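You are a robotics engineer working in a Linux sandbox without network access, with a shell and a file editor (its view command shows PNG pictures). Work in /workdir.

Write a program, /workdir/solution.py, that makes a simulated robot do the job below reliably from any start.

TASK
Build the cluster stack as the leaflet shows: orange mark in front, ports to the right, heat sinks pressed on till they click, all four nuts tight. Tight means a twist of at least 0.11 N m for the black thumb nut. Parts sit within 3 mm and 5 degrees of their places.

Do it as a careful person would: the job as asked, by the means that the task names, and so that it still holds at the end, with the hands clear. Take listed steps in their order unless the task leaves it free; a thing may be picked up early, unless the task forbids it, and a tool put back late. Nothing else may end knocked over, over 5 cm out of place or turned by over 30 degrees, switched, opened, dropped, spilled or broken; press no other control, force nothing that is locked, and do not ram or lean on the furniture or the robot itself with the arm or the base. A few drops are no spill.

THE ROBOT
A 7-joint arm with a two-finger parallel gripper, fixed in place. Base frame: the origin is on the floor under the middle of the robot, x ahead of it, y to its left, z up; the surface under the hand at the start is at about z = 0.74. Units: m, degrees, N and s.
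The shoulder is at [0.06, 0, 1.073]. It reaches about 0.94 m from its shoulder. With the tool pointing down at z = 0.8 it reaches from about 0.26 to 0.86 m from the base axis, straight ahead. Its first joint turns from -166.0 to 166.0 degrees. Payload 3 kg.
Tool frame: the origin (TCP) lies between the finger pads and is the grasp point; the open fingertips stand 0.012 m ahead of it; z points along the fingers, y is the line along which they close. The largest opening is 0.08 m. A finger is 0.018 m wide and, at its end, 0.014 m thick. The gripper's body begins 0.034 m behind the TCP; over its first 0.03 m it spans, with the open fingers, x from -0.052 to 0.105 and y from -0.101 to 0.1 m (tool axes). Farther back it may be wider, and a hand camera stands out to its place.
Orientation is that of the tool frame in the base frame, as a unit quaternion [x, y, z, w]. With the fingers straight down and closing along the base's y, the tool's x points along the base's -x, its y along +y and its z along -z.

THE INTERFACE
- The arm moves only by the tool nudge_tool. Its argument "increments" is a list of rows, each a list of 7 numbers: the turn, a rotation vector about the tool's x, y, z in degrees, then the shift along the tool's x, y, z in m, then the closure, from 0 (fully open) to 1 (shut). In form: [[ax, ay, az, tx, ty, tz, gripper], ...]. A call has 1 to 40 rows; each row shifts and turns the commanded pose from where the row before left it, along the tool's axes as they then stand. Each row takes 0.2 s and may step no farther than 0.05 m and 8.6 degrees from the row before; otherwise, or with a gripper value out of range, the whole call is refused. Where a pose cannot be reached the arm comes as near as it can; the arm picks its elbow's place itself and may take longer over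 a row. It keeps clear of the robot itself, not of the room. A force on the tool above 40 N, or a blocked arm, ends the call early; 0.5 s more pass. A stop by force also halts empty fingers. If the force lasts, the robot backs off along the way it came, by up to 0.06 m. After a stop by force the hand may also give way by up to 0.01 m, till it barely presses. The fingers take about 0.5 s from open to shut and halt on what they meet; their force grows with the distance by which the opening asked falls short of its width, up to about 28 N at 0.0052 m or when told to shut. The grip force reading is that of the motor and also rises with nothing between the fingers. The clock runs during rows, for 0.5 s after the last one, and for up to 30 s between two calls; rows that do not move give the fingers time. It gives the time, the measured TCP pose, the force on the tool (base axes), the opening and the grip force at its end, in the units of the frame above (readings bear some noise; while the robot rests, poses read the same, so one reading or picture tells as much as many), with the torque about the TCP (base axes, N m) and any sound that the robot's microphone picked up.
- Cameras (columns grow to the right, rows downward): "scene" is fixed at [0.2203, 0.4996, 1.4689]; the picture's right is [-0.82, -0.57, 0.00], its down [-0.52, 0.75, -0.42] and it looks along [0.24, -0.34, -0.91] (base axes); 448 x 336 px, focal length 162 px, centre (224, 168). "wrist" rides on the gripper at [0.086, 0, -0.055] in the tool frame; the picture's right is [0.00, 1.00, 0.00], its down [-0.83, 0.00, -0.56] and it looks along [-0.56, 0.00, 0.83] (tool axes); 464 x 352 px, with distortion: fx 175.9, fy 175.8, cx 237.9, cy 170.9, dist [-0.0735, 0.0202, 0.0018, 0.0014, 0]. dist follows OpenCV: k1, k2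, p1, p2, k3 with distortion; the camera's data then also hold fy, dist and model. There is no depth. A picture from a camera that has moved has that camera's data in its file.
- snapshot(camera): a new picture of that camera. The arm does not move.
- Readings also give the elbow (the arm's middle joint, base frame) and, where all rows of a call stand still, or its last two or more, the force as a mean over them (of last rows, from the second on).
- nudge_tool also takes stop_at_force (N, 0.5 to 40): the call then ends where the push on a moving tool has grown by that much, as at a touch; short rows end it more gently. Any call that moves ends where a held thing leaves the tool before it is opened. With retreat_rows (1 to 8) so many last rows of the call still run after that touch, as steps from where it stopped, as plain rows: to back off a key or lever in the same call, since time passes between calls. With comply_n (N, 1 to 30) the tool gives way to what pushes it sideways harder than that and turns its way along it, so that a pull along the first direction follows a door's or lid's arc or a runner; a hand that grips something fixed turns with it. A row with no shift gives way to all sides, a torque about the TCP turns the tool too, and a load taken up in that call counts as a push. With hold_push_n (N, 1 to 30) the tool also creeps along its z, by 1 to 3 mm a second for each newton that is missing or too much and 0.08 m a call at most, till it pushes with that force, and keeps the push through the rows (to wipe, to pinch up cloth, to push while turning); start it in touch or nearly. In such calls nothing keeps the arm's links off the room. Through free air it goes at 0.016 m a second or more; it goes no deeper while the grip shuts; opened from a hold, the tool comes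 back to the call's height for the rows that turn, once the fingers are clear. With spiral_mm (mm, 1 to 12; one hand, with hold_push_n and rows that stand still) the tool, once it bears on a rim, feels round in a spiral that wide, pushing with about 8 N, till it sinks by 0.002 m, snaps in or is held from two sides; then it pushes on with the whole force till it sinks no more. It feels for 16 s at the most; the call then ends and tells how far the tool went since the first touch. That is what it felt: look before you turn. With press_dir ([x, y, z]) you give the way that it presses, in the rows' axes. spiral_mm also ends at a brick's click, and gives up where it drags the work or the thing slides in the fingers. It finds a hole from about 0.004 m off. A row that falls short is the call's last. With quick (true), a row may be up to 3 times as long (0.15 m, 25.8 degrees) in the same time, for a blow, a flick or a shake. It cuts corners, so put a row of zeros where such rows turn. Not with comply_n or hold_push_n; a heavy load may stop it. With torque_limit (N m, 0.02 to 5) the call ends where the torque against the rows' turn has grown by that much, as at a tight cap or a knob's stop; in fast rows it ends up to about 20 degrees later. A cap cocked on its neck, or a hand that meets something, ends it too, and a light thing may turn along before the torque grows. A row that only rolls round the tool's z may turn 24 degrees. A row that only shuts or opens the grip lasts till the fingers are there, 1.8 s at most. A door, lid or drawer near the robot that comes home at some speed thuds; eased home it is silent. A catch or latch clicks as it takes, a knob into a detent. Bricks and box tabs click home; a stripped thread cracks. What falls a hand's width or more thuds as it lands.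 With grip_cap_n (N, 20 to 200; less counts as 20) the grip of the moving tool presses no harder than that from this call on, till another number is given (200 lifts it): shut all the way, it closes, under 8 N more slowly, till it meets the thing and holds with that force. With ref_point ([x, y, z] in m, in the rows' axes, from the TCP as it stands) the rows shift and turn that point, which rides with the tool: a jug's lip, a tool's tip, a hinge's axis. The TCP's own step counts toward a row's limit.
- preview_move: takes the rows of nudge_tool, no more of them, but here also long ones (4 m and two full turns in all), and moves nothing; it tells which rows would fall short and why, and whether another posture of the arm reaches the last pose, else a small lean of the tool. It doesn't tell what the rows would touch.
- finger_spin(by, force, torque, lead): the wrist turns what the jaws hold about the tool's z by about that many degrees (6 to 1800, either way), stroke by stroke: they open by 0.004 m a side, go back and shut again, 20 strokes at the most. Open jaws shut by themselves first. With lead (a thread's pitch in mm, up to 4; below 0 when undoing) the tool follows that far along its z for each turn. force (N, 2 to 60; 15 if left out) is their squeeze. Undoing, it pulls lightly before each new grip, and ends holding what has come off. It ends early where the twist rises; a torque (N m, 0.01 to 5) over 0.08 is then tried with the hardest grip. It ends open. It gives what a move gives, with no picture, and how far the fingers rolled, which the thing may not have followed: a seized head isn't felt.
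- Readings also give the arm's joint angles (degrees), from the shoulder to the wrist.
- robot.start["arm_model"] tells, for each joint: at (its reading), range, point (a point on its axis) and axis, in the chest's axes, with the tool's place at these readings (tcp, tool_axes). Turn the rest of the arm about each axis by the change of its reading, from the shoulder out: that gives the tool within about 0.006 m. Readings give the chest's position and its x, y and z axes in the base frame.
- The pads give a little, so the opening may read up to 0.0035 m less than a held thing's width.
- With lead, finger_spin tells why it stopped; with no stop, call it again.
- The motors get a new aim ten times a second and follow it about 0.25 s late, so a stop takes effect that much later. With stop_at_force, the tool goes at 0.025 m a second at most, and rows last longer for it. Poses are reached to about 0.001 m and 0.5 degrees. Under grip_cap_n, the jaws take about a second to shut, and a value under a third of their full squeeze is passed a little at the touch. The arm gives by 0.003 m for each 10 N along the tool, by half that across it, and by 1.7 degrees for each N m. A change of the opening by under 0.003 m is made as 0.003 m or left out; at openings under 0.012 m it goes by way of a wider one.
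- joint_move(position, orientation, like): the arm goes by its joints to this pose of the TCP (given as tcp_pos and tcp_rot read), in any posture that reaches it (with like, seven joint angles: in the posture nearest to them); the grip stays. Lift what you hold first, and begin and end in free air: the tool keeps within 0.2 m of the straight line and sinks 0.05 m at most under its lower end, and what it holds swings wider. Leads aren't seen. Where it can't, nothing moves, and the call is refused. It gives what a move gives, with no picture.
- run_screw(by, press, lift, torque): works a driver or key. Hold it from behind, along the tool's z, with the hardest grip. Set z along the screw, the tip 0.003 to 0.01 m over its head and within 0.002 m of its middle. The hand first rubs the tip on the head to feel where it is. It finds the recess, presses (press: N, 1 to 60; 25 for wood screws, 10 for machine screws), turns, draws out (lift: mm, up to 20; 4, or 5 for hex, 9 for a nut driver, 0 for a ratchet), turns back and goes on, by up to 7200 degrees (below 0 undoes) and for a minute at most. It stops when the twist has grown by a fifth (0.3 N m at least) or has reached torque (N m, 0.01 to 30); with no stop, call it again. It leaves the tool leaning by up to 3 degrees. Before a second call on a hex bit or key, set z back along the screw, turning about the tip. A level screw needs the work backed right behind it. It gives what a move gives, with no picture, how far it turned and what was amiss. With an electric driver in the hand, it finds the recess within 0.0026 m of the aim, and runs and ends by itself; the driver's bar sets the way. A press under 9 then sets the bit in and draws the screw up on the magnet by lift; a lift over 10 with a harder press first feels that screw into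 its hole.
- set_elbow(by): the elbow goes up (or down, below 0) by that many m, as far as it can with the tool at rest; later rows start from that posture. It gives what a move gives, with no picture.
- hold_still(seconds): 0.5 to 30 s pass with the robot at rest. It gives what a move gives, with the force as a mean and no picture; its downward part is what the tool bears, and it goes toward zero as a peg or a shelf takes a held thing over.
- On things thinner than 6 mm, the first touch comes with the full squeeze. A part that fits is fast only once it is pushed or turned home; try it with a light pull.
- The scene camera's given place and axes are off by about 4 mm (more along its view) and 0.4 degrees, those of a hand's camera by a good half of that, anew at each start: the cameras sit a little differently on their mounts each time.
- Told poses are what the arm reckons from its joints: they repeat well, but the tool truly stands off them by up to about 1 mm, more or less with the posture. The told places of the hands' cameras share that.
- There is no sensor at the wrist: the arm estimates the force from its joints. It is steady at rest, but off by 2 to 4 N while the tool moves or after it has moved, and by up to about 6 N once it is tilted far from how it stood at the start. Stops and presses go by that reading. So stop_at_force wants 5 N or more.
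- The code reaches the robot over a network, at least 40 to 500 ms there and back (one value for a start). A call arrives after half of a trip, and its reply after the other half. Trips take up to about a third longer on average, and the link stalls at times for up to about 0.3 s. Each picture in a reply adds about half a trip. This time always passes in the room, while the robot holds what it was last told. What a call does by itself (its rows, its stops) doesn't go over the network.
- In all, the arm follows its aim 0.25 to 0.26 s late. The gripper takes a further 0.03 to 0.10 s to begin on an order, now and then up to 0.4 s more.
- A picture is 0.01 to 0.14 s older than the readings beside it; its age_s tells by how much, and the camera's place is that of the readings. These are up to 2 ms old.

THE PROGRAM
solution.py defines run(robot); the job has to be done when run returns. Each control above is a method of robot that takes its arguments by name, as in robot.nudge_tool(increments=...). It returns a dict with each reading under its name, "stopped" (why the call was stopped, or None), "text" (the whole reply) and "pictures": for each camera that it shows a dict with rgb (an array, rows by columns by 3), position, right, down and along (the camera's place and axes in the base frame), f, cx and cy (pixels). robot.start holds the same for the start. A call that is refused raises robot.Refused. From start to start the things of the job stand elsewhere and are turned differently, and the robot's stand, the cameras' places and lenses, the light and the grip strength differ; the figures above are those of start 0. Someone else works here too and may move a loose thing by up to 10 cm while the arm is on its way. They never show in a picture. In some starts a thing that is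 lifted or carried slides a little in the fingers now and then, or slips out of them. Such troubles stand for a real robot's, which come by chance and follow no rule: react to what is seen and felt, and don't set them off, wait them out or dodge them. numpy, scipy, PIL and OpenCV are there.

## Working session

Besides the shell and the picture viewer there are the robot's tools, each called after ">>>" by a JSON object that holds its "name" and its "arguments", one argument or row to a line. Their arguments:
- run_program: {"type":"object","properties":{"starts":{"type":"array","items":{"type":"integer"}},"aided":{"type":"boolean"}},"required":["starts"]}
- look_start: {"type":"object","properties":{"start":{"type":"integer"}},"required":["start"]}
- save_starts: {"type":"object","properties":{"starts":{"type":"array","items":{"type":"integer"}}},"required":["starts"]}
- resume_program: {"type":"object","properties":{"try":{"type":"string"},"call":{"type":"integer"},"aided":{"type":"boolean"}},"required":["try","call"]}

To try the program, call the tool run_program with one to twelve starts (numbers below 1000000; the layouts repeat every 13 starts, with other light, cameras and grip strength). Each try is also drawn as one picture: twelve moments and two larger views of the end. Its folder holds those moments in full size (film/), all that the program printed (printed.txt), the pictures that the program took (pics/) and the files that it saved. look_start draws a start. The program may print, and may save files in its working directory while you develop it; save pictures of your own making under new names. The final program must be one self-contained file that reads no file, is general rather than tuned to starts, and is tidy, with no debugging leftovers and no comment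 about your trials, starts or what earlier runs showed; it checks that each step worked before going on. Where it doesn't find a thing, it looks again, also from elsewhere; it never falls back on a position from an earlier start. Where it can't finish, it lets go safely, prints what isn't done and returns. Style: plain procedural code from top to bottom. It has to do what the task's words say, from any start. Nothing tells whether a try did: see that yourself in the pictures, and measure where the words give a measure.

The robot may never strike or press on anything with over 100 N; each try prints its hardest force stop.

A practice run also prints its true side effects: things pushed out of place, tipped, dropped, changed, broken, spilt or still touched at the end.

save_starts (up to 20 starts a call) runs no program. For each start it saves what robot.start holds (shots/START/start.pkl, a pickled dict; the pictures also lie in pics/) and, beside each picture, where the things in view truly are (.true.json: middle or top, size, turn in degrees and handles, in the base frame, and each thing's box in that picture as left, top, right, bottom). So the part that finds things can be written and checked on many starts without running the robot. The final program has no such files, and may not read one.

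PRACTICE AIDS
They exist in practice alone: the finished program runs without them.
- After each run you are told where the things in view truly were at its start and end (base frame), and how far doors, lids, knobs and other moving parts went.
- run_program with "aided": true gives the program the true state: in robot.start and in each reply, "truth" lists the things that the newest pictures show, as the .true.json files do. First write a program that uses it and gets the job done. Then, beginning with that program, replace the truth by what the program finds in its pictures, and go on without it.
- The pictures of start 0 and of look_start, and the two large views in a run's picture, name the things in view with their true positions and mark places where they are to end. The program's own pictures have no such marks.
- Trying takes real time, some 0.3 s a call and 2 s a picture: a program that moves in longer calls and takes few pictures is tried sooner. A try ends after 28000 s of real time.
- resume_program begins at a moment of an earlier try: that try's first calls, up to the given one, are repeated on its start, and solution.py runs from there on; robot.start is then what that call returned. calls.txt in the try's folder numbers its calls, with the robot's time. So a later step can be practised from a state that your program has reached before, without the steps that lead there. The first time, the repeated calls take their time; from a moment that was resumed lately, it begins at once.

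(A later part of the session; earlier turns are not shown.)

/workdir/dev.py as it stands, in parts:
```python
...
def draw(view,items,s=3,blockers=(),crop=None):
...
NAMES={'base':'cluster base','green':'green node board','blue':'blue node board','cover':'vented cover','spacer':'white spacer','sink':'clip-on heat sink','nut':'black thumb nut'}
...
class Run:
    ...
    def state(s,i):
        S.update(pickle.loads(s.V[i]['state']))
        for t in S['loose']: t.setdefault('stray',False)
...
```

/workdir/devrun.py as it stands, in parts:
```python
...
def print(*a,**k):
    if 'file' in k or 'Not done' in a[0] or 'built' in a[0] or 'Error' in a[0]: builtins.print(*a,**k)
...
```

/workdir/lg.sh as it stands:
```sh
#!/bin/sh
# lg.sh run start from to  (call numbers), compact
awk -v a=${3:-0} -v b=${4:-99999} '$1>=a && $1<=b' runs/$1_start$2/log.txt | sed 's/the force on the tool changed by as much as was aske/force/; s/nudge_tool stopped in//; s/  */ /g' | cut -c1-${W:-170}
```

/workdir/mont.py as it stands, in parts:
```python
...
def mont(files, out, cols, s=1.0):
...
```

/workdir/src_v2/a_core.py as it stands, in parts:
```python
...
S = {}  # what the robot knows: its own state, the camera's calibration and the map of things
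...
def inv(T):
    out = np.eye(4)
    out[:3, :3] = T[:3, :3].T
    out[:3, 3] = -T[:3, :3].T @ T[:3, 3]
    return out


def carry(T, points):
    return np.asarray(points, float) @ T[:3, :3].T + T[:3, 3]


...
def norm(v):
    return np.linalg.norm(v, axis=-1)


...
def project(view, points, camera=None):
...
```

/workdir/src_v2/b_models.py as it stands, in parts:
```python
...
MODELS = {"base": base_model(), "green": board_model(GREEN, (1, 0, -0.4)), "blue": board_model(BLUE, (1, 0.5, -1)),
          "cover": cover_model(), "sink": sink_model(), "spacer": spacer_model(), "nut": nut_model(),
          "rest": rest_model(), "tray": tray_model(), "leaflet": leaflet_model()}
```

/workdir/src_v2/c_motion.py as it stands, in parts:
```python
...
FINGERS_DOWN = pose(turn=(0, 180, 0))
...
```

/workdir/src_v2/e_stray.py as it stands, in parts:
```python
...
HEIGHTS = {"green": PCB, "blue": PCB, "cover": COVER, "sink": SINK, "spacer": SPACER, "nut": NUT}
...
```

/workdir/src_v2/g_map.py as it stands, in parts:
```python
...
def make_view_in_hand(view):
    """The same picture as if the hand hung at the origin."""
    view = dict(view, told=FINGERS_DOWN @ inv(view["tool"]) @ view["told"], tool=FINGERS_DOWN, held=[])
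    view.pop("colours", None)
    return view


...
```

```bash
cd /workdir && cat > held.py <<'E'
from dev import *
import sys
def cases(run,st,kinds):
    r=Run(run,st); out=[]; cur=None
    for i,v in enumerate(r.V):
        s=pickle.loads(v['state']); h=s['held']
        if not h or h['kind'] not in kinds: cur=None; continue
        mid=carry(v['tool']@h['grip'],(0,0,HEIGHTS[h['kind']]/2))
        L=[t for t in v['truth'] or [] if t['name']==NAMES[h['kind']] and norm(np.array(t['centre'])*1000-mid)<25]
        t=min(L,key=lambda t:norm(np.array(t['centre'])*1000-mid)) if L else None
        if cur is None: cur=[]; out.append(cur)
        cur.append((i,carry(inv(v['tool']),mid),None if t is None else carry(inv(v['tool']),np.array(t['centre'])*1000),None if t is None else t['tilt'],v['tag']))
    return r,out
if __name__=='__main__':
  np.set_printoptions(precision=1)
  kind=sys.argv[1]
  for st in map(int,sys.argv[2:]):
    r,C=cases(30,st,[kind])
    for c in C:
        tr=np.array([x[2] for x in c if x[2] is not None])
        if not len(tr): print(st,c[0][0],'no truth'); continue
        e=np.array([x[1] for x in c if x[2] is not None])
        print(st,'v%d-%d'%(c[0][0],c[-1][0]),'true',tr[0],'->',tr[-1],'tilt',[x[3] for x in c if x[2] is not None][-1],'| est',e[0],'->',e[-1],'maxerr',np.abs(e-tr)[1:].max(0) if len(e)>1 else '')
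E
python3 held.py spacer 57 64 61 62 53 | cut -c1-150
```

```text
57 v73-99 true [-0.3  0.2 14.3] -> [-0.1  0.7 13.4] tilt 2 | est [ 0.5  0.  13.8] -> [-0.1  0.1 14.2] maxerr [4.4 1.7 3. ]
57 v110-114 true [-1.   1.2 13.9] -> [-1.3  0.4 13.2] tilt 0 | est [ 0.1  0.  13.6] -> [ 0.1  0.1 13.9] maxerr [1.4 0.6 0.7]
57 v126-128 true [-1.5  0.5 13.9] -> [-0.9  0.4 13.8] tilt 2 | est [ 0.1  0.  13.8] -> [-0.7 -0.  14.4] maxerr [1.3 1.  0.6]
57 v138-140 true [-1.8  0.2 14.9] -> [-1.4  0.2 14.9] tilt 5 | est [-0.3  0.  14.5] -> [-2.1  0.2 16.5] maxerr [0.7 0.3 2. ]
57 v183-205 true [-0.7  0.7 14.6] -> [ 1.2  1.4 14.3] tilt 4 | est [ 0.4 -0.  13.8] -> [-1.8  0.4 16.4] maxerr [4.6 1.1 4.1]
57 v216-219 true [-0.7  0.5 15.1] -> [-1.4 -0.1 14.8] tilt 3 | est [-0.2 -0.  15.3] -> [-2.9  0.2 17.1] maxerr [1.7 0.6 2.3]
57 v229-252 true [ 0.   0.7 13.6] -> [-0.2  0.9 13.1] tilt 5 | est [ 0.8  0.  12.9] -> [-2.3  0.2 15.8] maxerr [3.8 1.5 3.6]
57 v262-284 true [-1.2  0.5 14.5] -> [-2.2  1.  14. ] tilt 2 | est [-0.6 -0.  13.5] -> [-13.2   0.4  21.7] maxerr [11.2  1.   8.2]
57 v297-298 true [ 2.1 -0.3 13.8] -> [ 2.7  1.  14. ] tilt 7 | est [ 2.7  0.  13.3] -> [ 1.6  0.1 14.6] maxerr [1.1 0.9 0.6]
57 v305-344 true [-0.4  1.  14.2] -> [-0.9  0.3 14.4] tilt 6 | est [-0.  -0.  14.2] -> [-5.7  0.3 18.7] maxerr [7.1 1.4 5.3]
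57 v357-360 true [ 3.1 -0.8 15. ] -> [ 3.1  0.8 15. ] tilt 2 | est [ 0.3  0.  14. ] -> [ 0.2  0.1 17.2] maxerr [2.8 1.1 2.9]
64 v74-77 true [ 0.3  0.  14.1] -> [-0.1 -0.1 14.4] tilt 1 | est [-0.2 -0.  14.3] -> [-0.2  0.  14.3] maxerr [0.6 0.2 0.3]
64 v87-95 true [ 1.   0.6 14.2] -> [ 0.8 -0.2 13.6] tilt 0 | est [ 0.3 -0.  13.7] -> [ 0.3  0.  14. ] maxerr [0.7 0.4 0.4]
64 v105-111 true [-0.1  0.6 14.7] -> [-0.1  0.1 14.7] tilt 0 | est [ 0.   0.  14.2] -> [-0.   0.1 14.4] maxerr [0.4 0.2 0.5]
64 v121-151 true [ 0.5  0.3 14.8] -> [ 0.6 -0.7 14.3] tilt 4 | est [ 0.  0. 14.] -> [-2.3  0.1 16.1] maxerr [5.2 0.8 3.5]
64 v211-237 true [ 0.1  0.4 13.4] -> [-0.   0.1 13.1] tilt 5 | est [-0.5 -0.  13.4] -> [-0.1  0.1 13.8] maxerr [4.6 0.7 3.2]
64 v246-277 true [ 0.  -0.2 14. ] -> [-0.4 -0.2 14.3] tilt 6 | est [-0.3  0.  13.8] -> [-6.1  0.1 18.5] maxerr [6.7 0.7 4.9]
64 v296-305 true [ 0.3 -0.2 13.7] -> [ 1.7 -0.3 13.5] tilt 3 | est [ 0.3  0.  13.5] -> [ 0.3  0.  13.6] maxerr [1.3 0.7 0.8]
64 v314-316 true [ 0.5 -0.2 14.3] -> [ 0.7  0.1 14. ] tilt 1 | est [ 0.2  0.  14. ] -> [ 0.1 -0.  14.2] maxerr [0.6 0.6 0.4]
64 v326-328 true [-0.6  0.4 14.6] -> [-0.1 -0.4 13.9] tilt 3 | est [ 0.6  0.  13.5] -> [-2.1 -0.  15.5] maxerr [2.  0.4 1.7]
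61 v73-76 true [-0.4  0.1 14.8] -> [ 0.   0.3 15.7] tilt 1 | est [-0.  0. 15.] -> [-0.1 -0.1 15. ] maxerr [0.4 0.4 0.7]
61 v85-87 true [-0.8  0.6 13.1] -> [ 0.5  0.6 13.1] tilt 0 | est [ 0.1  0.  13.4] -> [ 0.1 -0.  13.3] maxerr [0.5 0.6 0.2]
61 v97-102 true [ 0.2 -0.4 13.8] -> [ 0.2 -0.1 14.4] tilt 0 | est [ 0.2  0.  14.3] -> [ 0.1 -0.2 13.9] maxerr [0.7 0.9 0.6]
61 v113-115 true [ 0.7  0.2 14.1] -> [ 0.9  0.6 14.8] tilt 0 | est [ 0.4  0.  14.4] -> [ 0.4 -0.1 14.3] maxerr [0.5 0.7 0.6]
61 v166-174 true [-0.8  1.  13.6] -> [-0.   0.3 13.9] tilt 0 | est [-0.3  0.  14. ] -> [-0.3 -0.1 13.7] maxerr [0.7 1.  0.5]
61 v185-190 true [-0.2  0.1 13.8] -> [ 0.3 -0.1 14. ] tilt 0 | est [-0.1 -0.  14.1] -> [-0.1 -0.2 13.9] maxerr [0.5 0.9 0.4]
61 v202-208 true [ 1.8  0.1 12.9] -> [ 2.   0.1 13.8] tilt 0 | est [ 1.6 -0.  13.5] -> [ 1.6 -0.  13.3] maxerr [0.4 0.5 0.6]
61 v218-219 true [-3.6 -0.2 13. ] -> [-3.7 -0.2 13.2] tilt 0 | est [-3.6 -0.  13.6] -> [-3.6 -0.3 13.4] maxerr [0.1 0.1 0.2]
61 v226-229 true [ 0.8  0.9 14.4] -> [ 0.3  0.5 14. ] tilt 0 | est [ 0.2  0.  14.4] -> [ 0.2 -0.1 14.3] maxerr [0.5 0.6 0.4]
62 v76-83 true [ 0.3 -0.2 14.6] -> [ 1.   0.1 14.3] tilt 0 | est [ 0.6  0.  14.1] -> [ 0.6 -0.1 14.5] maxerr [0.6 0.8 0.6]
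62 v93-95 true [ 0.2  0.3 12.7] -> [ 0.1 -0.  12.6] tilt 0 | est [ 0.3  0.  12.7] -> [ 0.3 -0.  13. ] maxerr [0.5 0.3 0.4]
62 v105-107 true [ 0.3  0.1 13.6] -> [ 0.   0.6 14. ] tilt 1 | est [-0.1 -0.  14. ] -> [-0.1 -0.1 14.2] maxerr [0.2 1.  0.3]
62 v117-119 true [-0.9  0.8 13.7] -> [-0.3  0.3 14.6] tilt 0 | est [-0.6  0.  14. ] -> [-0.6 -0.  14.2] maxerr [0.3 0.3 0.3]
62 v172-174 true [-0.2  0.2 13.4] -> [-0.6  0.1 13.1] tilt 0 | est [-0.5  0.  13.7] -> [-0.5 -0.2 13.2] maxerr [0.3 0.4 0.3]
62 v185-202 true [ 0.7  0.3 14.8] -> [ 0.7  0.5 16.8] tilt 4 | est [ 0.6  0.  15.3] -> [ 0.1 -0.2 17.2] maxerr [3.6 1.2 3. ]
62 v212-224 true [-0.3 -0.1 14.5] -> [-0.   0.6 14.7] tilt 5 | est [-0.1  0.  14.4] -> [-3.  -0.2 16.9] maxerr [4.2 1.1 3.5]
62 v235-238 true [-0.4  0.1 14.3] -> [ 0.3 -0.3 13.8] tilt 1 | est [ 0.2  0.  13.9] -> [ 0.1 -0.  13.7] maxerr [0.2 0.2 0.2]
53 v65-67 true [-0.1  0.1 13.9] -> [-0.4 -0.5 14.2] tilt 0 | est [-0.2  0.  13.9] -> [-0.2  0.2 14. ] maxerr [0.2 0.8 0.2]
53 v78-82 true [-0.4 -0.4 13.8] -> [-0.  -0.4 13.8] tilt 0 | est [-0.2  0.  13.8] -> [-0.2  0.2 13.8] maxerr [0.5 0.8 0.6]
53 v93-95 true [-0.8  0.1 14.3] -> [ 0.  -0.1 13.9] tilt 0 | est [ 0.   0.  14.3] -> [-0.   0.2 14.3] maxerr [0.1 0.5 0.4]
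53 v108-111 true [-0.2  0.3 13.9] -> [-0.5 -0.4 13.5] tilt 0 | est [-0.4 -0.  13.9] -> [-0.4  0.2 14.1] maxerr [0.5 0.7 0.6]
53 v160-162 true [-0.3  0.2 13.9] -> [ 0.1  0.2 13.9] tilt 1 | est [-0.2  0.  13.8] -> [-0.2  0.2 13.8] maxerr [0.4 0.6 0.3]
53 v174-178 true [ 0.8 -0.5 13.7] -> [ 0.6  0.  13.9] tilt 1 | est [ 0.4  0.  14. ] -> [ 0.4  0.3 14. ] maxerr [0.3 0.7 0.6]
53 v188-191 true [ 0.1 -0.5 14.1] -> [ 0.7 -0.3 14.1] tilt 1 | est [ 0.   0.  14.3] -> [ 0.   0.1 14.5] maxerr [0.7 0.7 0.4]
53 v201-203 true [-0.3  0.  14.2] -> [-0.3 -0.6 14.1] tilt 0 | est [ 0.2  0.  13.9] -> [ 0.1  0.2 14.1] maxerr [0.5 0.7 0.2]
```

```bash
cd /workdir && cat > q.py <<'E'
from dev import *
ims=[]
for st,idx in ((57,(73,76,183,185,262,266)),(64,(121,123,246,326,327,328))):
    r=Run(30,st)
    for i in idx:
        r.state(min(i+1,len(r.V)-1) if pickle.loads(r.V[i+1]['state'])['held'] else i); v=make_view_in_hand(r[i]); T=FINGERS_DOWN@S['held']['grip']
        im=draw(v,[(MODELS['spacer'],T)],s=7)
        c=(project(v,carry(FINGERS_DOWN,(0,0,12)))+.5)*7
        ims.append(cv2.getRectSubPix(im,(330,400),(float(round(c[0])),float(round(c[1])))))
mont.mont(ims,'v/a.png',6,.7)
E
python3 q.py
```

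```text
(no output)
```

View /workdir/v/a.png

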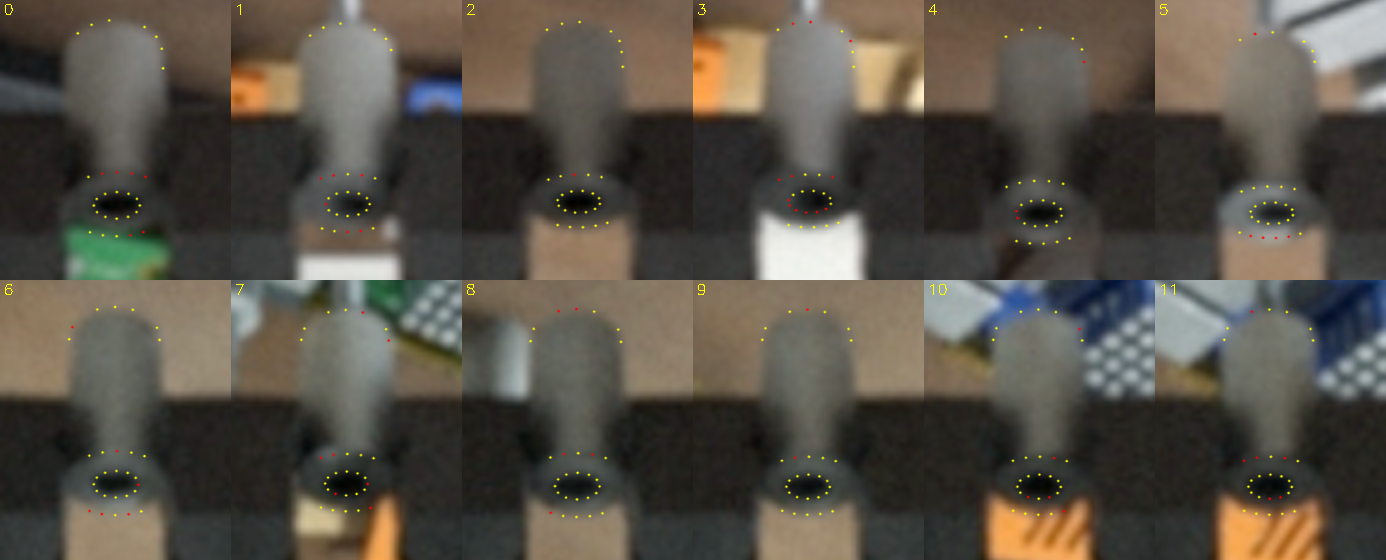

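```bash
cd /workdir && cat > q.py <<'E'
from held import *
import os
np.set_printoptions(precision=1)
for d in sorted(glob.glob('runs/02[678]_start*')+glob.glob('runs/030_start*')):
    run,st=int(d[5:8]),int(d.split('start')[1])
    r,C=cases(run,st,['spacer','nut','sink','green','blue','cover'])
    log=open(d+'/log.txt').read()
    for c in C:
        c=[x for x in c if x[2] is not None]
        kind=pickle.loads(r.V[c[0][0]]['state'])['held']['kind'] if c else ''
        for a,b in zip(c,c[1:]):
            if norm(b[2]-a[2])>2.2 and norm(r.V[a[0]]['tool'][:3,2]-r.V[b[0]]['tool'][:3,2])<.9: print(run,st,kind,a[0],b[0],'d',b[2]-a[2],'tilt',a[3],b[3],'est d',b[1]-a[1],b[4][-22:])
E
python3 q.py | cut -c1-140 | head -70
```

```text
27 40 spacer 298 299 d [2.  1.5 0.1] tilt 90 170 est d [-0.  0.  0.] install/put_aside
28 44 green 91 92 d [1.  0.1 3.2] tilt 0 1 est d [-0.1  0.1 -0.2] all/lower_onto/line_up
28 44 green 95 96 d [0.3 0.1 2.2] tilt 28 1 est d [-0. -0. -0.] all/lower_onto/line_up
28 44 green 150 151 d [0.2 0.3 6.9] tilt 0 0 est d [-0.2  0.3  0.1] install/put_aside
28 48 blue 194 195 d [0.5 0.1 7.4] tilt 0 1 est d [ 0.6  0.2 -0. ] all/lower_onto/line_up
30 54 green 38 39 d [ 0.5 -2.4 -0.4] tilt 0 0 est d [-0.6  0.1  0.2] all/lower_onto/line_up
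30 57 green 37 38 d [0.4 0.4 6.3] tilt 3 3 est d [ 0.3  0.7 -2.6] all/lower_onto/line_up
30 57 spacer 95 96 d [-1.1  2.2 -0.1] tilt 1 0 est d [-0.  0.  0.] install/lower_onto
30 57 spacer 97 98 d [-2.1 -0.9  0.2] tilt 0 2 est d [0. 0. 0.] all/lower_onto/line_up
30 57 spacer 197 198 d [ 2.2  0.4 -0.3] tilt 3 4 est d [ 1.   0.  -2.3] all/lower_onto/line_up
30 57 spacer 242 243 d [-1.1  2.3  0.2] tilt 1 0 est d [-0.  0. -0.] install/lower_onto
30 57 spacer 244 245 d [-2.  -1.3 -0.6] tilt 0 5 est d [0.1 0.  2. ] all/lower_onto/line_up
30 57 cover 374 375 d [2.3 0.1 0.1] tilt 16 16 est d [ 0. -0.  0.] install/lower_onto
30 57 cover 375 376 d [-2.4 -0.2 -0.8] tilt 16 1 est d [-0.5 -0.   0.3] all/lower_onto/line_up
30 57 cover 386 387 d [-2.1 -1.1 -0.1] tilt 16 1 est d [ 0. -0. -0.] all/lower_onto/line_up
30 58 nut 316 317 d [ 0.6 -0.7  2.9] tilt 0 1 est d [-0.1  0.1  0.1] all/lower_onto/line_up
30 62 nut 281 282 d [ 2.4 -0.3  0.3] tilt 90 15 est d [-0.  0.  0.] install/put_aside
30 62 nut 289 290 d [0.1 0.7 2.6] tilt 0 3 est d [-0.5 -0.1  0.2] all/lower_onto/line_up
30 68 green 43 44 d [ 1.4 -1.7  0.8] tilt 0 0 est d [-0.2 -0.2 -0.2] all/lower_onto/line_up
30 68 blue 130 131 d [ 1.3 -1.1  6.4] tilt 0 1 est d [-0.1 -0.1  0.1] all/lower_onto/line_up
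30 68 spacer 199 200 d [ 1.7 -1.8 -0.2] tilt 0 0 est d [-0.  -0.  -0.5] all/lower_onto/line_up
```

```bash
cd /workdir && python3 held.py nut 62 64 54 58 | cut -c1-140; W=150 sh lg.sh 030 62 670 870 | grep -E "locate|grip v|plan_grasp|put_as|MISH" | cut -c1-130 | head -40
```

```text
62 v261-264 true [-0.5  0.2  9.8] -> [-0.2  0.4 10.1] tilt 1 | est [-0.3  0.  10.2] -> [-0.4 -0.1 10.1] maxerr [0.3 0.6 0.7]
62 v274-275 true [ 1.9 -0.2 10.1] -> [ 2.9 -0.4 10.4] tilt 75 | est [0.2 0.  9. ] -> [0.2 0.  9. ] maxerr [2.7 0.4 1.3]
62 v281-282 true [-2.8  0.2  7.7] -> [-0.4 -0.   8. ] tilt 15 | est [-1.8  0.   8.4] -> [-1.8  0.   8.4] maxerr [1.4 0.  0.4]
62 v289-291 true [-0.9 -0.5  7.8] -> [-0.7 -0.3 10.7] tilt 3 | est [0.2 0.  8.8] -> [-0.3 -0.1 11.5] maxerr [0.5 0.3 1.4]
62 v300-301 true [ 0.3 -0.2 11. ] -> [ 1.2 -0.5 10.4] tilt 76 | est [-1.3  0.   8.4] -> [-1.3  0.   8.4] maxerr [2.5 0.5 2. ]
62 v309-310 true [-0.3 -1.2  7.8] -> [-0.1  0.1  6.6] tilt 165 | est [-1.9  0.   9.6] -> [-1.9  0.   9.6] maxerr [1.8 0.1 3. ]
62 v319-320 true [ 0.3  0.7 10.3] -> [ 1.8 -0.2 10.3] tilt 110 | est [0.6 0.  9.5] -> [0.6 0.  9.5] maxerr [1.2 0.2 0.8]
62 v327-328 true [-1.7 -0.9  7.4] -> [-2.6 -0.   7.2] tilt 15 | est [-1.3  0.   9.7] -> [-1.3  0.   9.7] maxerr [1.3 0.  2.5]
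62 v335-337 true [0.7 0.6 9.4] -> [0.3 0.7 8.9] tilt 4 | est [-0.   0.   9.2] -> [-0.1 -0.2  9.2] maxerr [0.3 1.  0.3]
62 v343-346 true [0.1 0.7 8.7] -> [-0.2  0.3  8.7] tilt 1 | est [0.  0.  9.3] -> [-0.1 -0.1  9. ] maxerr [0.7 0.7 0.3]
62 v356-358 true [1.2 0.4 8.2] -> [0.5 0.6 8.2] tilt 0 | est [0.3 0.  8.6] -> [ 0.2 -0.   8.7] maxerr [0.5 0.6 0.6]
64 v358-365 true [-0.1 -0.7 10.7] -> [-0.2 -0.3 10.2] tilt 1 | est [-0.4  0.  10.1] -> [-0.5 -0.1  9.7] maxerr [0.3 0.8 0.7]
64 v377-379 true [-0.3 -0.2  9.3] -> [-0.4 -0.1  9.1] tilt 1 | est [-0.1  0.   9.5] -> [-0.2  0.1  8.6] maxerr [0.4 0.2 0.5]
64 v390-393 true [0.4 0.1 9.3] -> [ 1.  -0.2  9.6] tilt 1 | est [0.3 0.  9.4] -> [0.2 0.1 9.4] maxerr [0.8 0.3 0.4]
64 v402-404 true [ 0.6 -0.1 10.6] -> [ 0.9  0.1 10.2] tilt 4 | est [ 0.6  0.  10.5] -> [ 0.2  0.1 10.8] maxerr [0.7 0.5 0.7]
64 v411-413 true [0.3 0.1 9.1] -> [-0.  -0.3  9.4] tilt 0 | est [-0.  -0.   9.4] -> [-0.1  0.1  8.9] maxerr [0.1 0.3 0.5]
54 v248-250 true [-0.4 -0.4  9.8] -> [-0.5  0.2  9.2] tilt 1 | est [ 0.4 -0.   9.9] -> [0.2 0.2 9.8] maxerr [1.3 0.1 0.8]
54 v259-260 true [-0.7 -1.  13.2] -> [ 0.   0.5 14.1] tilt 6 | est [ 0.5 -0.  14.4] -> [ 0.5  0.2 13.7] maxerr [0.5 0.3 0.4]
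54 v267-270 true [-1.2  0.1  9.2] -> [-0.7  0.   8.8] tilt 0 | est [ 0.1 -0.   9.1] -> [0.  0.1 9.2] maxerr [1.4 0.5 0.5]
54 v281-282 true [1.8 0.5 9. ] -> [0.3 0.6 9.5] tilt 0 | est [0.5 0.  9.3] -> [0.5 0.1 9.8] maxerr [0.2 0.5 0.4]
54 v289-291 true [-1.3  0.2  7.4] -> [-0.8 -0.2  7.6] tilt 1 | est [0.  0.  8.4] -> [-0.1  0.2  8.6] maxerr [0.8 0.6 0.9]
54 v300-303 true [-1.4 -0.5  9. ] -> [-2.  -0.1  8.6] tilt 1 | est [-0.5  0.   9.4] -> [-0.6  0.1  9.5] maxerr [1.6 0.3 1.1]
58 v303-307 true [-0.2 -0.4  8.7] -> [-0.1  0.1  8.4] tilt 0 | est [-0.1  0.   9.1] -> [-0.2  0.1  8.9] maxerr [0.5 0.5 0.7]
58 v316-318 true [-1.   0.3  9.6] -> [-0.8 -0.5 12.4] tilt 1 | est [-0.9  0.  10.1] -> [-1.   0.1 12.5] maxerr [0.5 0.6 2.2]
58 v327-332 true [-1.   0.3  8.9] -> [-0.4 -0.2  9.1] tilt 1 | est [-0.4  0.   9.3] -> [-0.5  0.1  8.9] maxerr [0.8 0.7 0.6]
58 v341-342 true [ 0.3 -0.8 10.1] -> [ 0.2  0.4 10.4] tilt 0 | est [0.5 0.  9.4] -> [0.5 0.1 9.6] maxerr [0.3 0.3 0.7]
58 v349-351 true [-0.9 -0.1  9.6] -> [-0.7 -0.4  9.5] tilt 1 | est [-0.9  0.   9.3] -> [-1.   0.1  9.6] maxerr [0.3 0.4 0.1]
 670 1336 locate -> STRAY nut [668.1 370.5 752.2] y109.9 t180.0 s1.40 |true d[-1.1 0.5 -1.7] t0 y22.0
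 682 1336 plan_grasp -> grasp w18 slant155 lean25 lead8.0 r0 k0 gap15.0 reach143 c39.9
 692 1361 grip v274 moved 0.09 sup 0.50 [-2.1 0. 4.1] lean 155.0
 692 1361 put_aside v275 
 695 1367 grip v275 moved 0.17 sup 0.50 [-2.1 0. 4.1] lean 155.0
 705 1387 locate -> STRAY nut [569.7 450. 747.8] y-56.4 t90.0 s1.46 |true d[-0.7 0.6 1.2] t90 y-141.0
 706 1387 plan_grasp -> grasp w18 slant65 lean25 lead8.0 r0 k0 gap15.0 reach117 c9.3
 714 1405 grip v281 moved 1.69 sup 0.53 [-6.8 -0. 10.7] lean 65.0
 714 1405 put_aside v282 
 717 1412 grip v282 moved 0.93 sup 0.89 [-6.8 -0. 10.7] lean 65.0
 726 1430 locate -> nut [491.1 457.2 739.6] y0.0 t0.0 s1.49
 726 1430 plan_grasp -> grasp w18 slant0 lean0 lead8.0 r0 k0 gap14.5 reach165 c0.0
 736 1443 grip v289 moved 1.13 sup 1.00 [-0. -0.1 14.6] lean 3.3
 738 1446 grip v290 moved 2.42 sup 1.00 [ 0.1 -0.1 17. ] lean 3.3
 759 1643 locate -> STRAY nut [539.7 540. 748.2] y-66.5 t90.0 s1.36 |true d[ 0.1 0.1 -3.2] t0 y86.0
 760 1643 plan_grasp -> grasp w18 slant65 lean25 lead8.0 r0 k0 gap15.0 reach102 c9.2
 768 1660 grip v300 moved 0.49 sup 0.53 [-6.3 0. 10.7] lean 65.0
 768 1660 put_aside v301 
 771 1667 grip v301 moved 0.05 sup 0.53 [-6.3 0. 10.7] lean 65.0
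 780 1685 locate -> STRAY nut [578.5 471.6 748.2] y131.0 t90.0 s1.43 |true d[-2.9 1.3 0.8] t90 y-133.0
 781 1685 plan_grasp -> grasp w18 slant65 lean25 lead8.0 r0 k0 gap15.0 reach83 c9.2
 793 1712 grip v309 moved 0.67 sup 0.32 [-6.8 0. 11.9] lean 65.0
 793 1712 put_aside v310 
 796 1716 grip v310 moved 0.99 sup 0.53 [-6.8 0. 11.9] lean 65.0
 805 1735 locate -> STRAY nut [559.7 547.3 751.2] y149.2 t174.4 s1.33 |true d[-2.8 2.2 29.3] t165 y-168.0
 806 1735 plan_grasp -> grasp w18 slant155 lean19 lead8.0 r0 k0 gap15.0 reach90 c39.7
 820 1759 grip v319 moved 0.64 sup 0.67 [-1.7 0. 4.5] lean 155.0
 820 1759 put_aside v320 
 823 1765 grip v320 moved 0.77 sup 0.67 [-1.7 0. 4.5] lean 155.0
 832 1784 locate -> STRAY nut [550.7 427.8 747.7] y150.5 t90.0 s1.42 |true d[-1. 0.4 1.3] t90 y60.0
 833 1784 plan_grasp -> grasp w18 slant65 lean25 lead8.0 r0 k0 gap15.0 reach163 c9.3
 843 1807 grip v327 moved 0.11 sup 0.44 [-6.3 0. 12. ] lean 65.0
 843 1807 put_aside v328 
 846 1814 grip v328 moved 0.20 sup 0.37 [-6.3 0. 12. ] lean 65.0
 855 1832 locate -> nut [513.8 361. 739.6] y0.0 t0.0 s1.47
 855 1832 plan_grasp -> grasp w18 slant0 lean0 lead8.0 r0 k0 gap11.8 reach213 c0.0
 865 1847 grip v335 moved 0.41 sup 0.81 [-0.1 -0.2 14.4] lean 0.4
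 867 1850 grip v336 moved 0.94 sup 0.88 [ 0.3 -0.2 14.7] lean 4.3
 867 1850 MISHAP it lies badly in the hand v337
 869 1854 put_aside v337 
```

```bash
cd /workdir; wc -l src/*.py; cat src/a_core.py
```

```text
  285 src/a_core.py
  129 src/b_models.py
  133 src/c_motion.py
  168 src/d_room.py
  208 src/e_find.py
  238 src/e_stray.py
  200 src/f_plan.py
  240 src/g_map.py
  397 src/h_job.py
 1998 total
import itertools

import cv2
import numpy as np
from scipy.spatial import cKDTree
from scipy.spatial.transform import Rotation

# Lengths are in mm and angles in degrees. A pose is a 4 x 4 matrix in the robot's base frame.

UP = np.array([0.0, 0.0, 1.0])
S = {}  # what the robot knows: its own state, the camera's calibration and the map of things


class Mishap(Exception):
    """A step did not work out."""


def need(condition, complaint):
    if not condition:
        raise Mishap(complaint)


# ---------------------------------------------------------------- geometry

def pose(at=(0, 0, 0), yaw=0.0, turn=None):
    T = np.eye(4)
    T[:3, :3] = Rotation.from_rotvec((0, 0, yaw) if turn is None else turn, degrees=True).as_matrix()
    T[:3, 3] = at
    return T


def inv(T):
    out = np.eye(4)
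    out[:3, :3] = T[:3, :3].T
    out[:3, 3] = -T[:3, :3].T @ T[:3, 3]
    return out


def carry(T, points):
    return np.asarray(points, float) @ T[:3, :3].T + T[:3, 3]


def shifted(T, by):
    return pose(by) @ T


def turn_of(T):
    return Rotation.from_matrix(T[:3, :3]).as_rotvec(degrees=True)


def yaw_of(T):
    return np.degrees(np.arctan2(T[1, 0], T[0, 0]))


def tilt_of(T):
    """How far a thing's z is from straight up."""
    return np.degrees(np.arccos(np.clip(T[2, 2], -1, 1)))


def lean_of(T):
    """How far a tool's z is from straight down, or a held part's z from straight toward the wrist."""
    return 180 - tilt_of(T)


def wrap(angle, period=360.0):
    return (angle + period / 2) % period - period / 2


def norm(v):
    return np.linalg.norm(v, axis=-1)


def unit(v):
    return v / np.maximum(norm(v), 1e-9)[..., None]


def grid(*axes):
    return np.stack(np.meshgrid(*axes, indexing="ij"), -1).reshape(-1, len(axes)).astype(float)


def nudged(T, step):
    """T shifted by step[:3] and turned about its own origin by step[3:], along the base axes."""
    out = pose(turn=step[3:]) @ T
    out[:3, 3] = T[:3, 3] + step[:3]
    return out


# ---------------------------------------------------------------- pictures

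def make_view(picture, tool, opening):
    axes = np.column_stack([picture["right"], picture["down"], picture["along"]])
    told = pose(1000 * np.asarray(picture["position"]), turn=Rotation.from_matrix(axes).as_rotvec(degrees=True))
    return {"rgb": np.float32(picture["rgb"]), "told": told, "tool": tool, "opening": opening, "held": [],
            "focal": np.array([picture["f"], picture.get("fy", picture["f"])]),
            "centre": np.array([picture["cx"], picture["cy"]]) - 0.5,
            "dist": np.asarray(picture.get("dist", np.zeros(5)), float)}


def eye(view):
    return view["told"] @ S["lens_shift"]


def project(view, points, camera=None):
    q = carry(inv(eye(view) if camera is None else camera), points)
    depth = np.maximum(q[..., 2], 1e-3)
    x, y = np.clip(q[..., 0] / depth, -3, 3), np.clip(q[..., 1] / depth, -3, 3)
    k1, k2, p1, p2, k3 = view["dist"]
    r = x * x + y * y
    radial = 1 + r * (k1 + r * (k2 + r * k3))
    u = x * radial + 2 * p1 * x * y + p2 * (r + 2 * x * x)
    v = y * radial + 2 * p2 * x * y + p1 * (r + 2 * y * y)
    return np.stack([u, v], -1) * view["focal"] + view["centre"]


def rays(view, pixels):
    flat = (np.asarray(pixels, float).reshape(-1, 1, 2) - view["centre"]) / view["focal"]
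    flat = cv2.undistortPoints(flat, np.eye(3), view["dist"]).reshape(-1, 2)
    return unit(np.column_stack([flat, np.ones(len(flat))]) @ eye(view)[:3, :3].T)


def on_level(view, pixels, z):
    ray, origin = rays(view, pixels), eye(view)[:3, 3]
    return origin + ray * ((z - origin[2]) / np.minimum(ray[:, 2], -1e-3))[:, None]


def sample(image, pixels, how=cv2.INTER_LINEAR):
    flat = np.float32(pixels).reshape(-1, 2)
    padded = np.concatenate([flat, np.zeros((1024 - len(flat) % 1024, 2), np.float32)]).reshape(-1, 1024, 2)
    values = cv2.remap(image, padded, None, how, borderMode=cv2.BORDER_REPLICATE)
    return values.reshape(-1, *image.shape[2:])[:len(flat)].reshape(pixels.shape[:-1] + image.shape[2:])


def in_picture(view, pixels, margin=3):
    rows, columns = view["rgb"].shape[:2]
    return np.all((pixels > margin) & (pixels < [columns - 1 - margin, rows - 1 - margin]), axis=-1)


def hidden(origin, points, blockers):
    """Which points lie behind a box, seen from origin. Blockers are (pose, boxes as low and high corners)."""
    out = np.zeros(len(points), bool)
    for T, boxes in blockers:
        start = carry(inv(T), points)[:, None]
        way = carry(inv(T), origin) - start
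        way[np.abs(way) < 1e-9] = 1e-9
        a, b = (boxes[:, 0] + 0.1 - start) / way, (boxes[:, 1] - 0.1 - start) / way
        enter, leave = np.minimum(a, b).max(-1), np.maximum(a, b).min(-1)
        out |= ((enter < leave) & (leave > 0) & (enter < 1)).any(-1)
    return out


def box(x0, x1, y0, y1, z0, z1):
    return [[min(x0, x1), min(y0, y1), z0], [max(x0, x1), max(y0, y1), z1]]


def finger_boxes(opening, spare=0.0):
    steps = [(0, 14, 9, -8, 12), (4, 20, 10, -18, -8), (8, 27, 11, -36, -18)]
    return np.array([box(-half - spare, half + spare, side * (opening / 2 + inner - spare),
                         side * (opening / 2 + outer + spare), z0, z1 + spare)
                     for inner, outer, half, z0, z1 in steps for side in (-1, 1)], float)


def in_the_way(view):
    """The hand and what it holds, as blockers."""
    hand = np.concatenate([finger_boxes(view["opening"], 1.5), [box(-40, 26, -105, 105, -45, -32)]])
    return [(view["tool"], hand), *view["held"]]


def in_sight(view, points, blockers=()):
    blockers = [*blockers, *in_the_way(view)]
    return in_picture(view, project(view, points)) & ~hidden(eye(view)[:3, 3], points, blockers)


# ---------------------------------------------------------------- edge fitting

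def edge(points, outward, colour=(0, 0, 0), wall=0.0, weight=1.0):
    """Rows of: point, outward direction, direction along the edge, colour inside less outside, wall, weight."""
    points, outward = np.asarray(points, float), np.asarray(outward, float)
    rest = np.tile([*unit(np.array(colour, float)), wall, weight], (len(points), 1))
    return np.hstack([points, np.broadcast_to(outward, points.shape),
                      np.broadcast_to(np.cross(UP, outward), points.shape), rest])


def ring(x, y, z, radius, count, **kind):
    angle = np.linspace(0, 2 * np.pi, count, endpoint=False)
    outward = np.column_stack([np.cos(angle), np.sin(angle), 0 * angle])
    return edge([x, y, z] + radius * outward, outward, **kind)


def rim(x, y, z, length, width, corner=1.5, pitch=3.0, **kind):
    parts = []
    for outward, reach, span in (((1, 0, 0), length, width), ((-1, 0, 0), length, width),
                                 ((0, 1, 0), width, length), ((0, -1, 0), width, length)):
        count = max(1, round((span - 2 * corner) / pitch))
        along = ((np.arange(count) + 0.5) / count - 0.5) * (span - 2 * corner)
        middle = np.array([x, y, z]) + np.array(outward) * reach / 2
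        parts.append(edge(middle + along[:, None] * np.cross(UP, outward), outward, **kind))
    return np.vstack(parts)


def flanks(posts, origin):
    """The outlines of upright cylinders (x, y, radius, low, high, colour) as seen from origin."""
    parts = []
    for x, y, radius, low, high, colour in posts:
        toward = np.array([origin[0] - x, origin[1] - y, 0.0])
        share = radius / max(norm(toward), 1e-6)
        if share > 0.3:
            continue
        for side in (-1, 1):
            outward = share * unit(toward) + side * np.sqrt(1 - share ** 2) * np.cross(UP, unit(toward))
            heights = np.linspace(low, high, max(2, round((high - low) / 2.5)))
            part = edge([x, y, 0] + radius * outward + heights[:, None] * UP, outward, colour)
            part[:, 6:9] = UP
            parts.append(part)
    return parts


def probes(view, model, T, blockers):
    """The model's edge points that this view shows well, and their normals in the picture."""
    origin = carry(inv(T), eye(view)[:3, 3])
    rows = np.vstack([model["edges"]] + flanks(model["posts"], origin))
    at, outward, along, wall = rows[:, :3], rows[:, 3:6], rows[:, 6:9], rows[:, 12]
    pixel = project(view, carry(T, at))
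    tangent = unit(project(view, carry(T, at + 0.2 * along)) - pixel)
    normal = np.column_stack([tangent[:, 1], -tangent[:, 0]])
    normal *= np.sign(np.sum(normal * (project(view, carry(T, at + 0.2 * outward)) - pixel), 1))[:, None]
    foot = np.sum(normal * (project(view, carry(T, at - wall[:, None] * UP)) - pixel), 1)
    keep = (foot < 0.5) | (foot > 3.5)
    blockers = [*blockers, (T, model["boxes"])]
    for aside in (-0.7, 0.7):
        keep &= in_sight(view, carry(T, at + aside * outward) + 0.2 * UP, blockers)
    return rows[keep], pixel[keep], normal[keep]


def find_edges(view, rows, pixel, normal, reach):
    """For each probe: how far along its normal the edge lies (px), and how clear it is (0 to 1)."""
    steps = np.arange(-reach - 1.5, reach + 1.6, 0.5)
    line = sample(view["rgb"], pixel[:, None] + steps[None, :, None] * normal[:, None], cv2.INTER_CUBIC)
    drop = (line[:, :-4] + line[:, 1:-3] - line[:, 3:-1] - line[:, 4:]) / 3
    colour = rows[:, None, 9:12]
    strength = np.where(norm(colour) > 0, np.sum(drop * colour, -1), norm(drop))
    strength /= line.mean((1, 2))[:, None] + 40
    left, middle, right = strength[:, :-2], strength[:, 1:-1], strength[:, 2:]
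    peaks = np.where((middle >= left) & (middle > right), np.sqrt(np.maximum(middle, 0)), 0)
    best = np.argmax(peaks * np.exp(-(steps[3:-3] / reach) ** 2), 1)
    left, middle, right, peak = (a[np.arange(len(best)), best] for a in (left, middle, right, peaks))
    fine = np.clip(0.25 * (left - right) / np.minimum(left - 2 * middle + right, -1e-9), -0.25, 0.25)
    return steps[3:-3][best] + fine, np.clip((peak ** 2 - 0.012) / 0.04, 0, 1)


def fit_edges(views, model, T, free, blockers=(), reaches=(4, 3, 2, 1.5), lens=False):
    """Moves T (and with lens the camera on its mount) till the model's edges lie on those in the views.

    free lists how far each of x, y, z and the three turns may be off; 0 holds it. Returns the pose and
    the share of its visible edges that the pictures confirm."""
    spread = np.array([*free, *([5, 5, 5, 0.3, 0.3, 0.3] if lens else [0] * 6)], float)
    active = np.flatnonzero(spread)
    first_pose, first_lens, x, support = T, S["lens_shift"], np.zeros(12), 0.0
    for reach in reaches:
        found = []
        for view in views:
            rows, pixel, normal = probes(view, model, T, blockers)
            if len(rows):
                offset, clear = find_edges(view, rows, pixel, normal, reach)
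                found.append((view, rows[:, :3], pixel + offset[:, None] * normal, normal, clear, rows[:, 13]))
        if not found:
            return T, 0.0

        def misses(x):
            moved, shift = nudged(first_pose, x[:6]), first_lens @ pose(x[6:9], turn=x[9:])
            return np.concatenate([np.sum(normal * (project(view, carry(moved, at), view["told"] @ shift) - seen), 1)
                                   for view, at, seen, normal, _, _ in found])

        clear, weight = (np.concatenate([entry[k] for entry in found]) for k in (4, 5))
        miss = misses(x)
        slope = np.column_stack([(misses(x + 0.01 * np.eye(12)[k]) - miss) / 0.01 for k in active])
        step, prior = np.zeros(len(active)), 1 / spread[active] ** 2
        for scale in np.geomspace(reach, max(0.35, reach / 5), 6):
            trust = clear * weight / (1 + ((miss + slope @ step) / scale) ** 2)
            step = -np.linalg.solve(slope.T @ (slope * trust[:, None]) + np.diag(prior),
                                    slope.T @ (trust * miss) + prior * x[active])
        x[active] += step
        T, S["lens_shift"] = nudged(first_pose, x[:6]), first_lens @ pose(x[6:9], turn=x[9:])
        confirmed = (clear > 0.3) & (np.abs(miss + slope @ step) < 0.8)
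        support = np.sum(weight * confirmed) / max(weight.sum(), 12)
    return T, support
```

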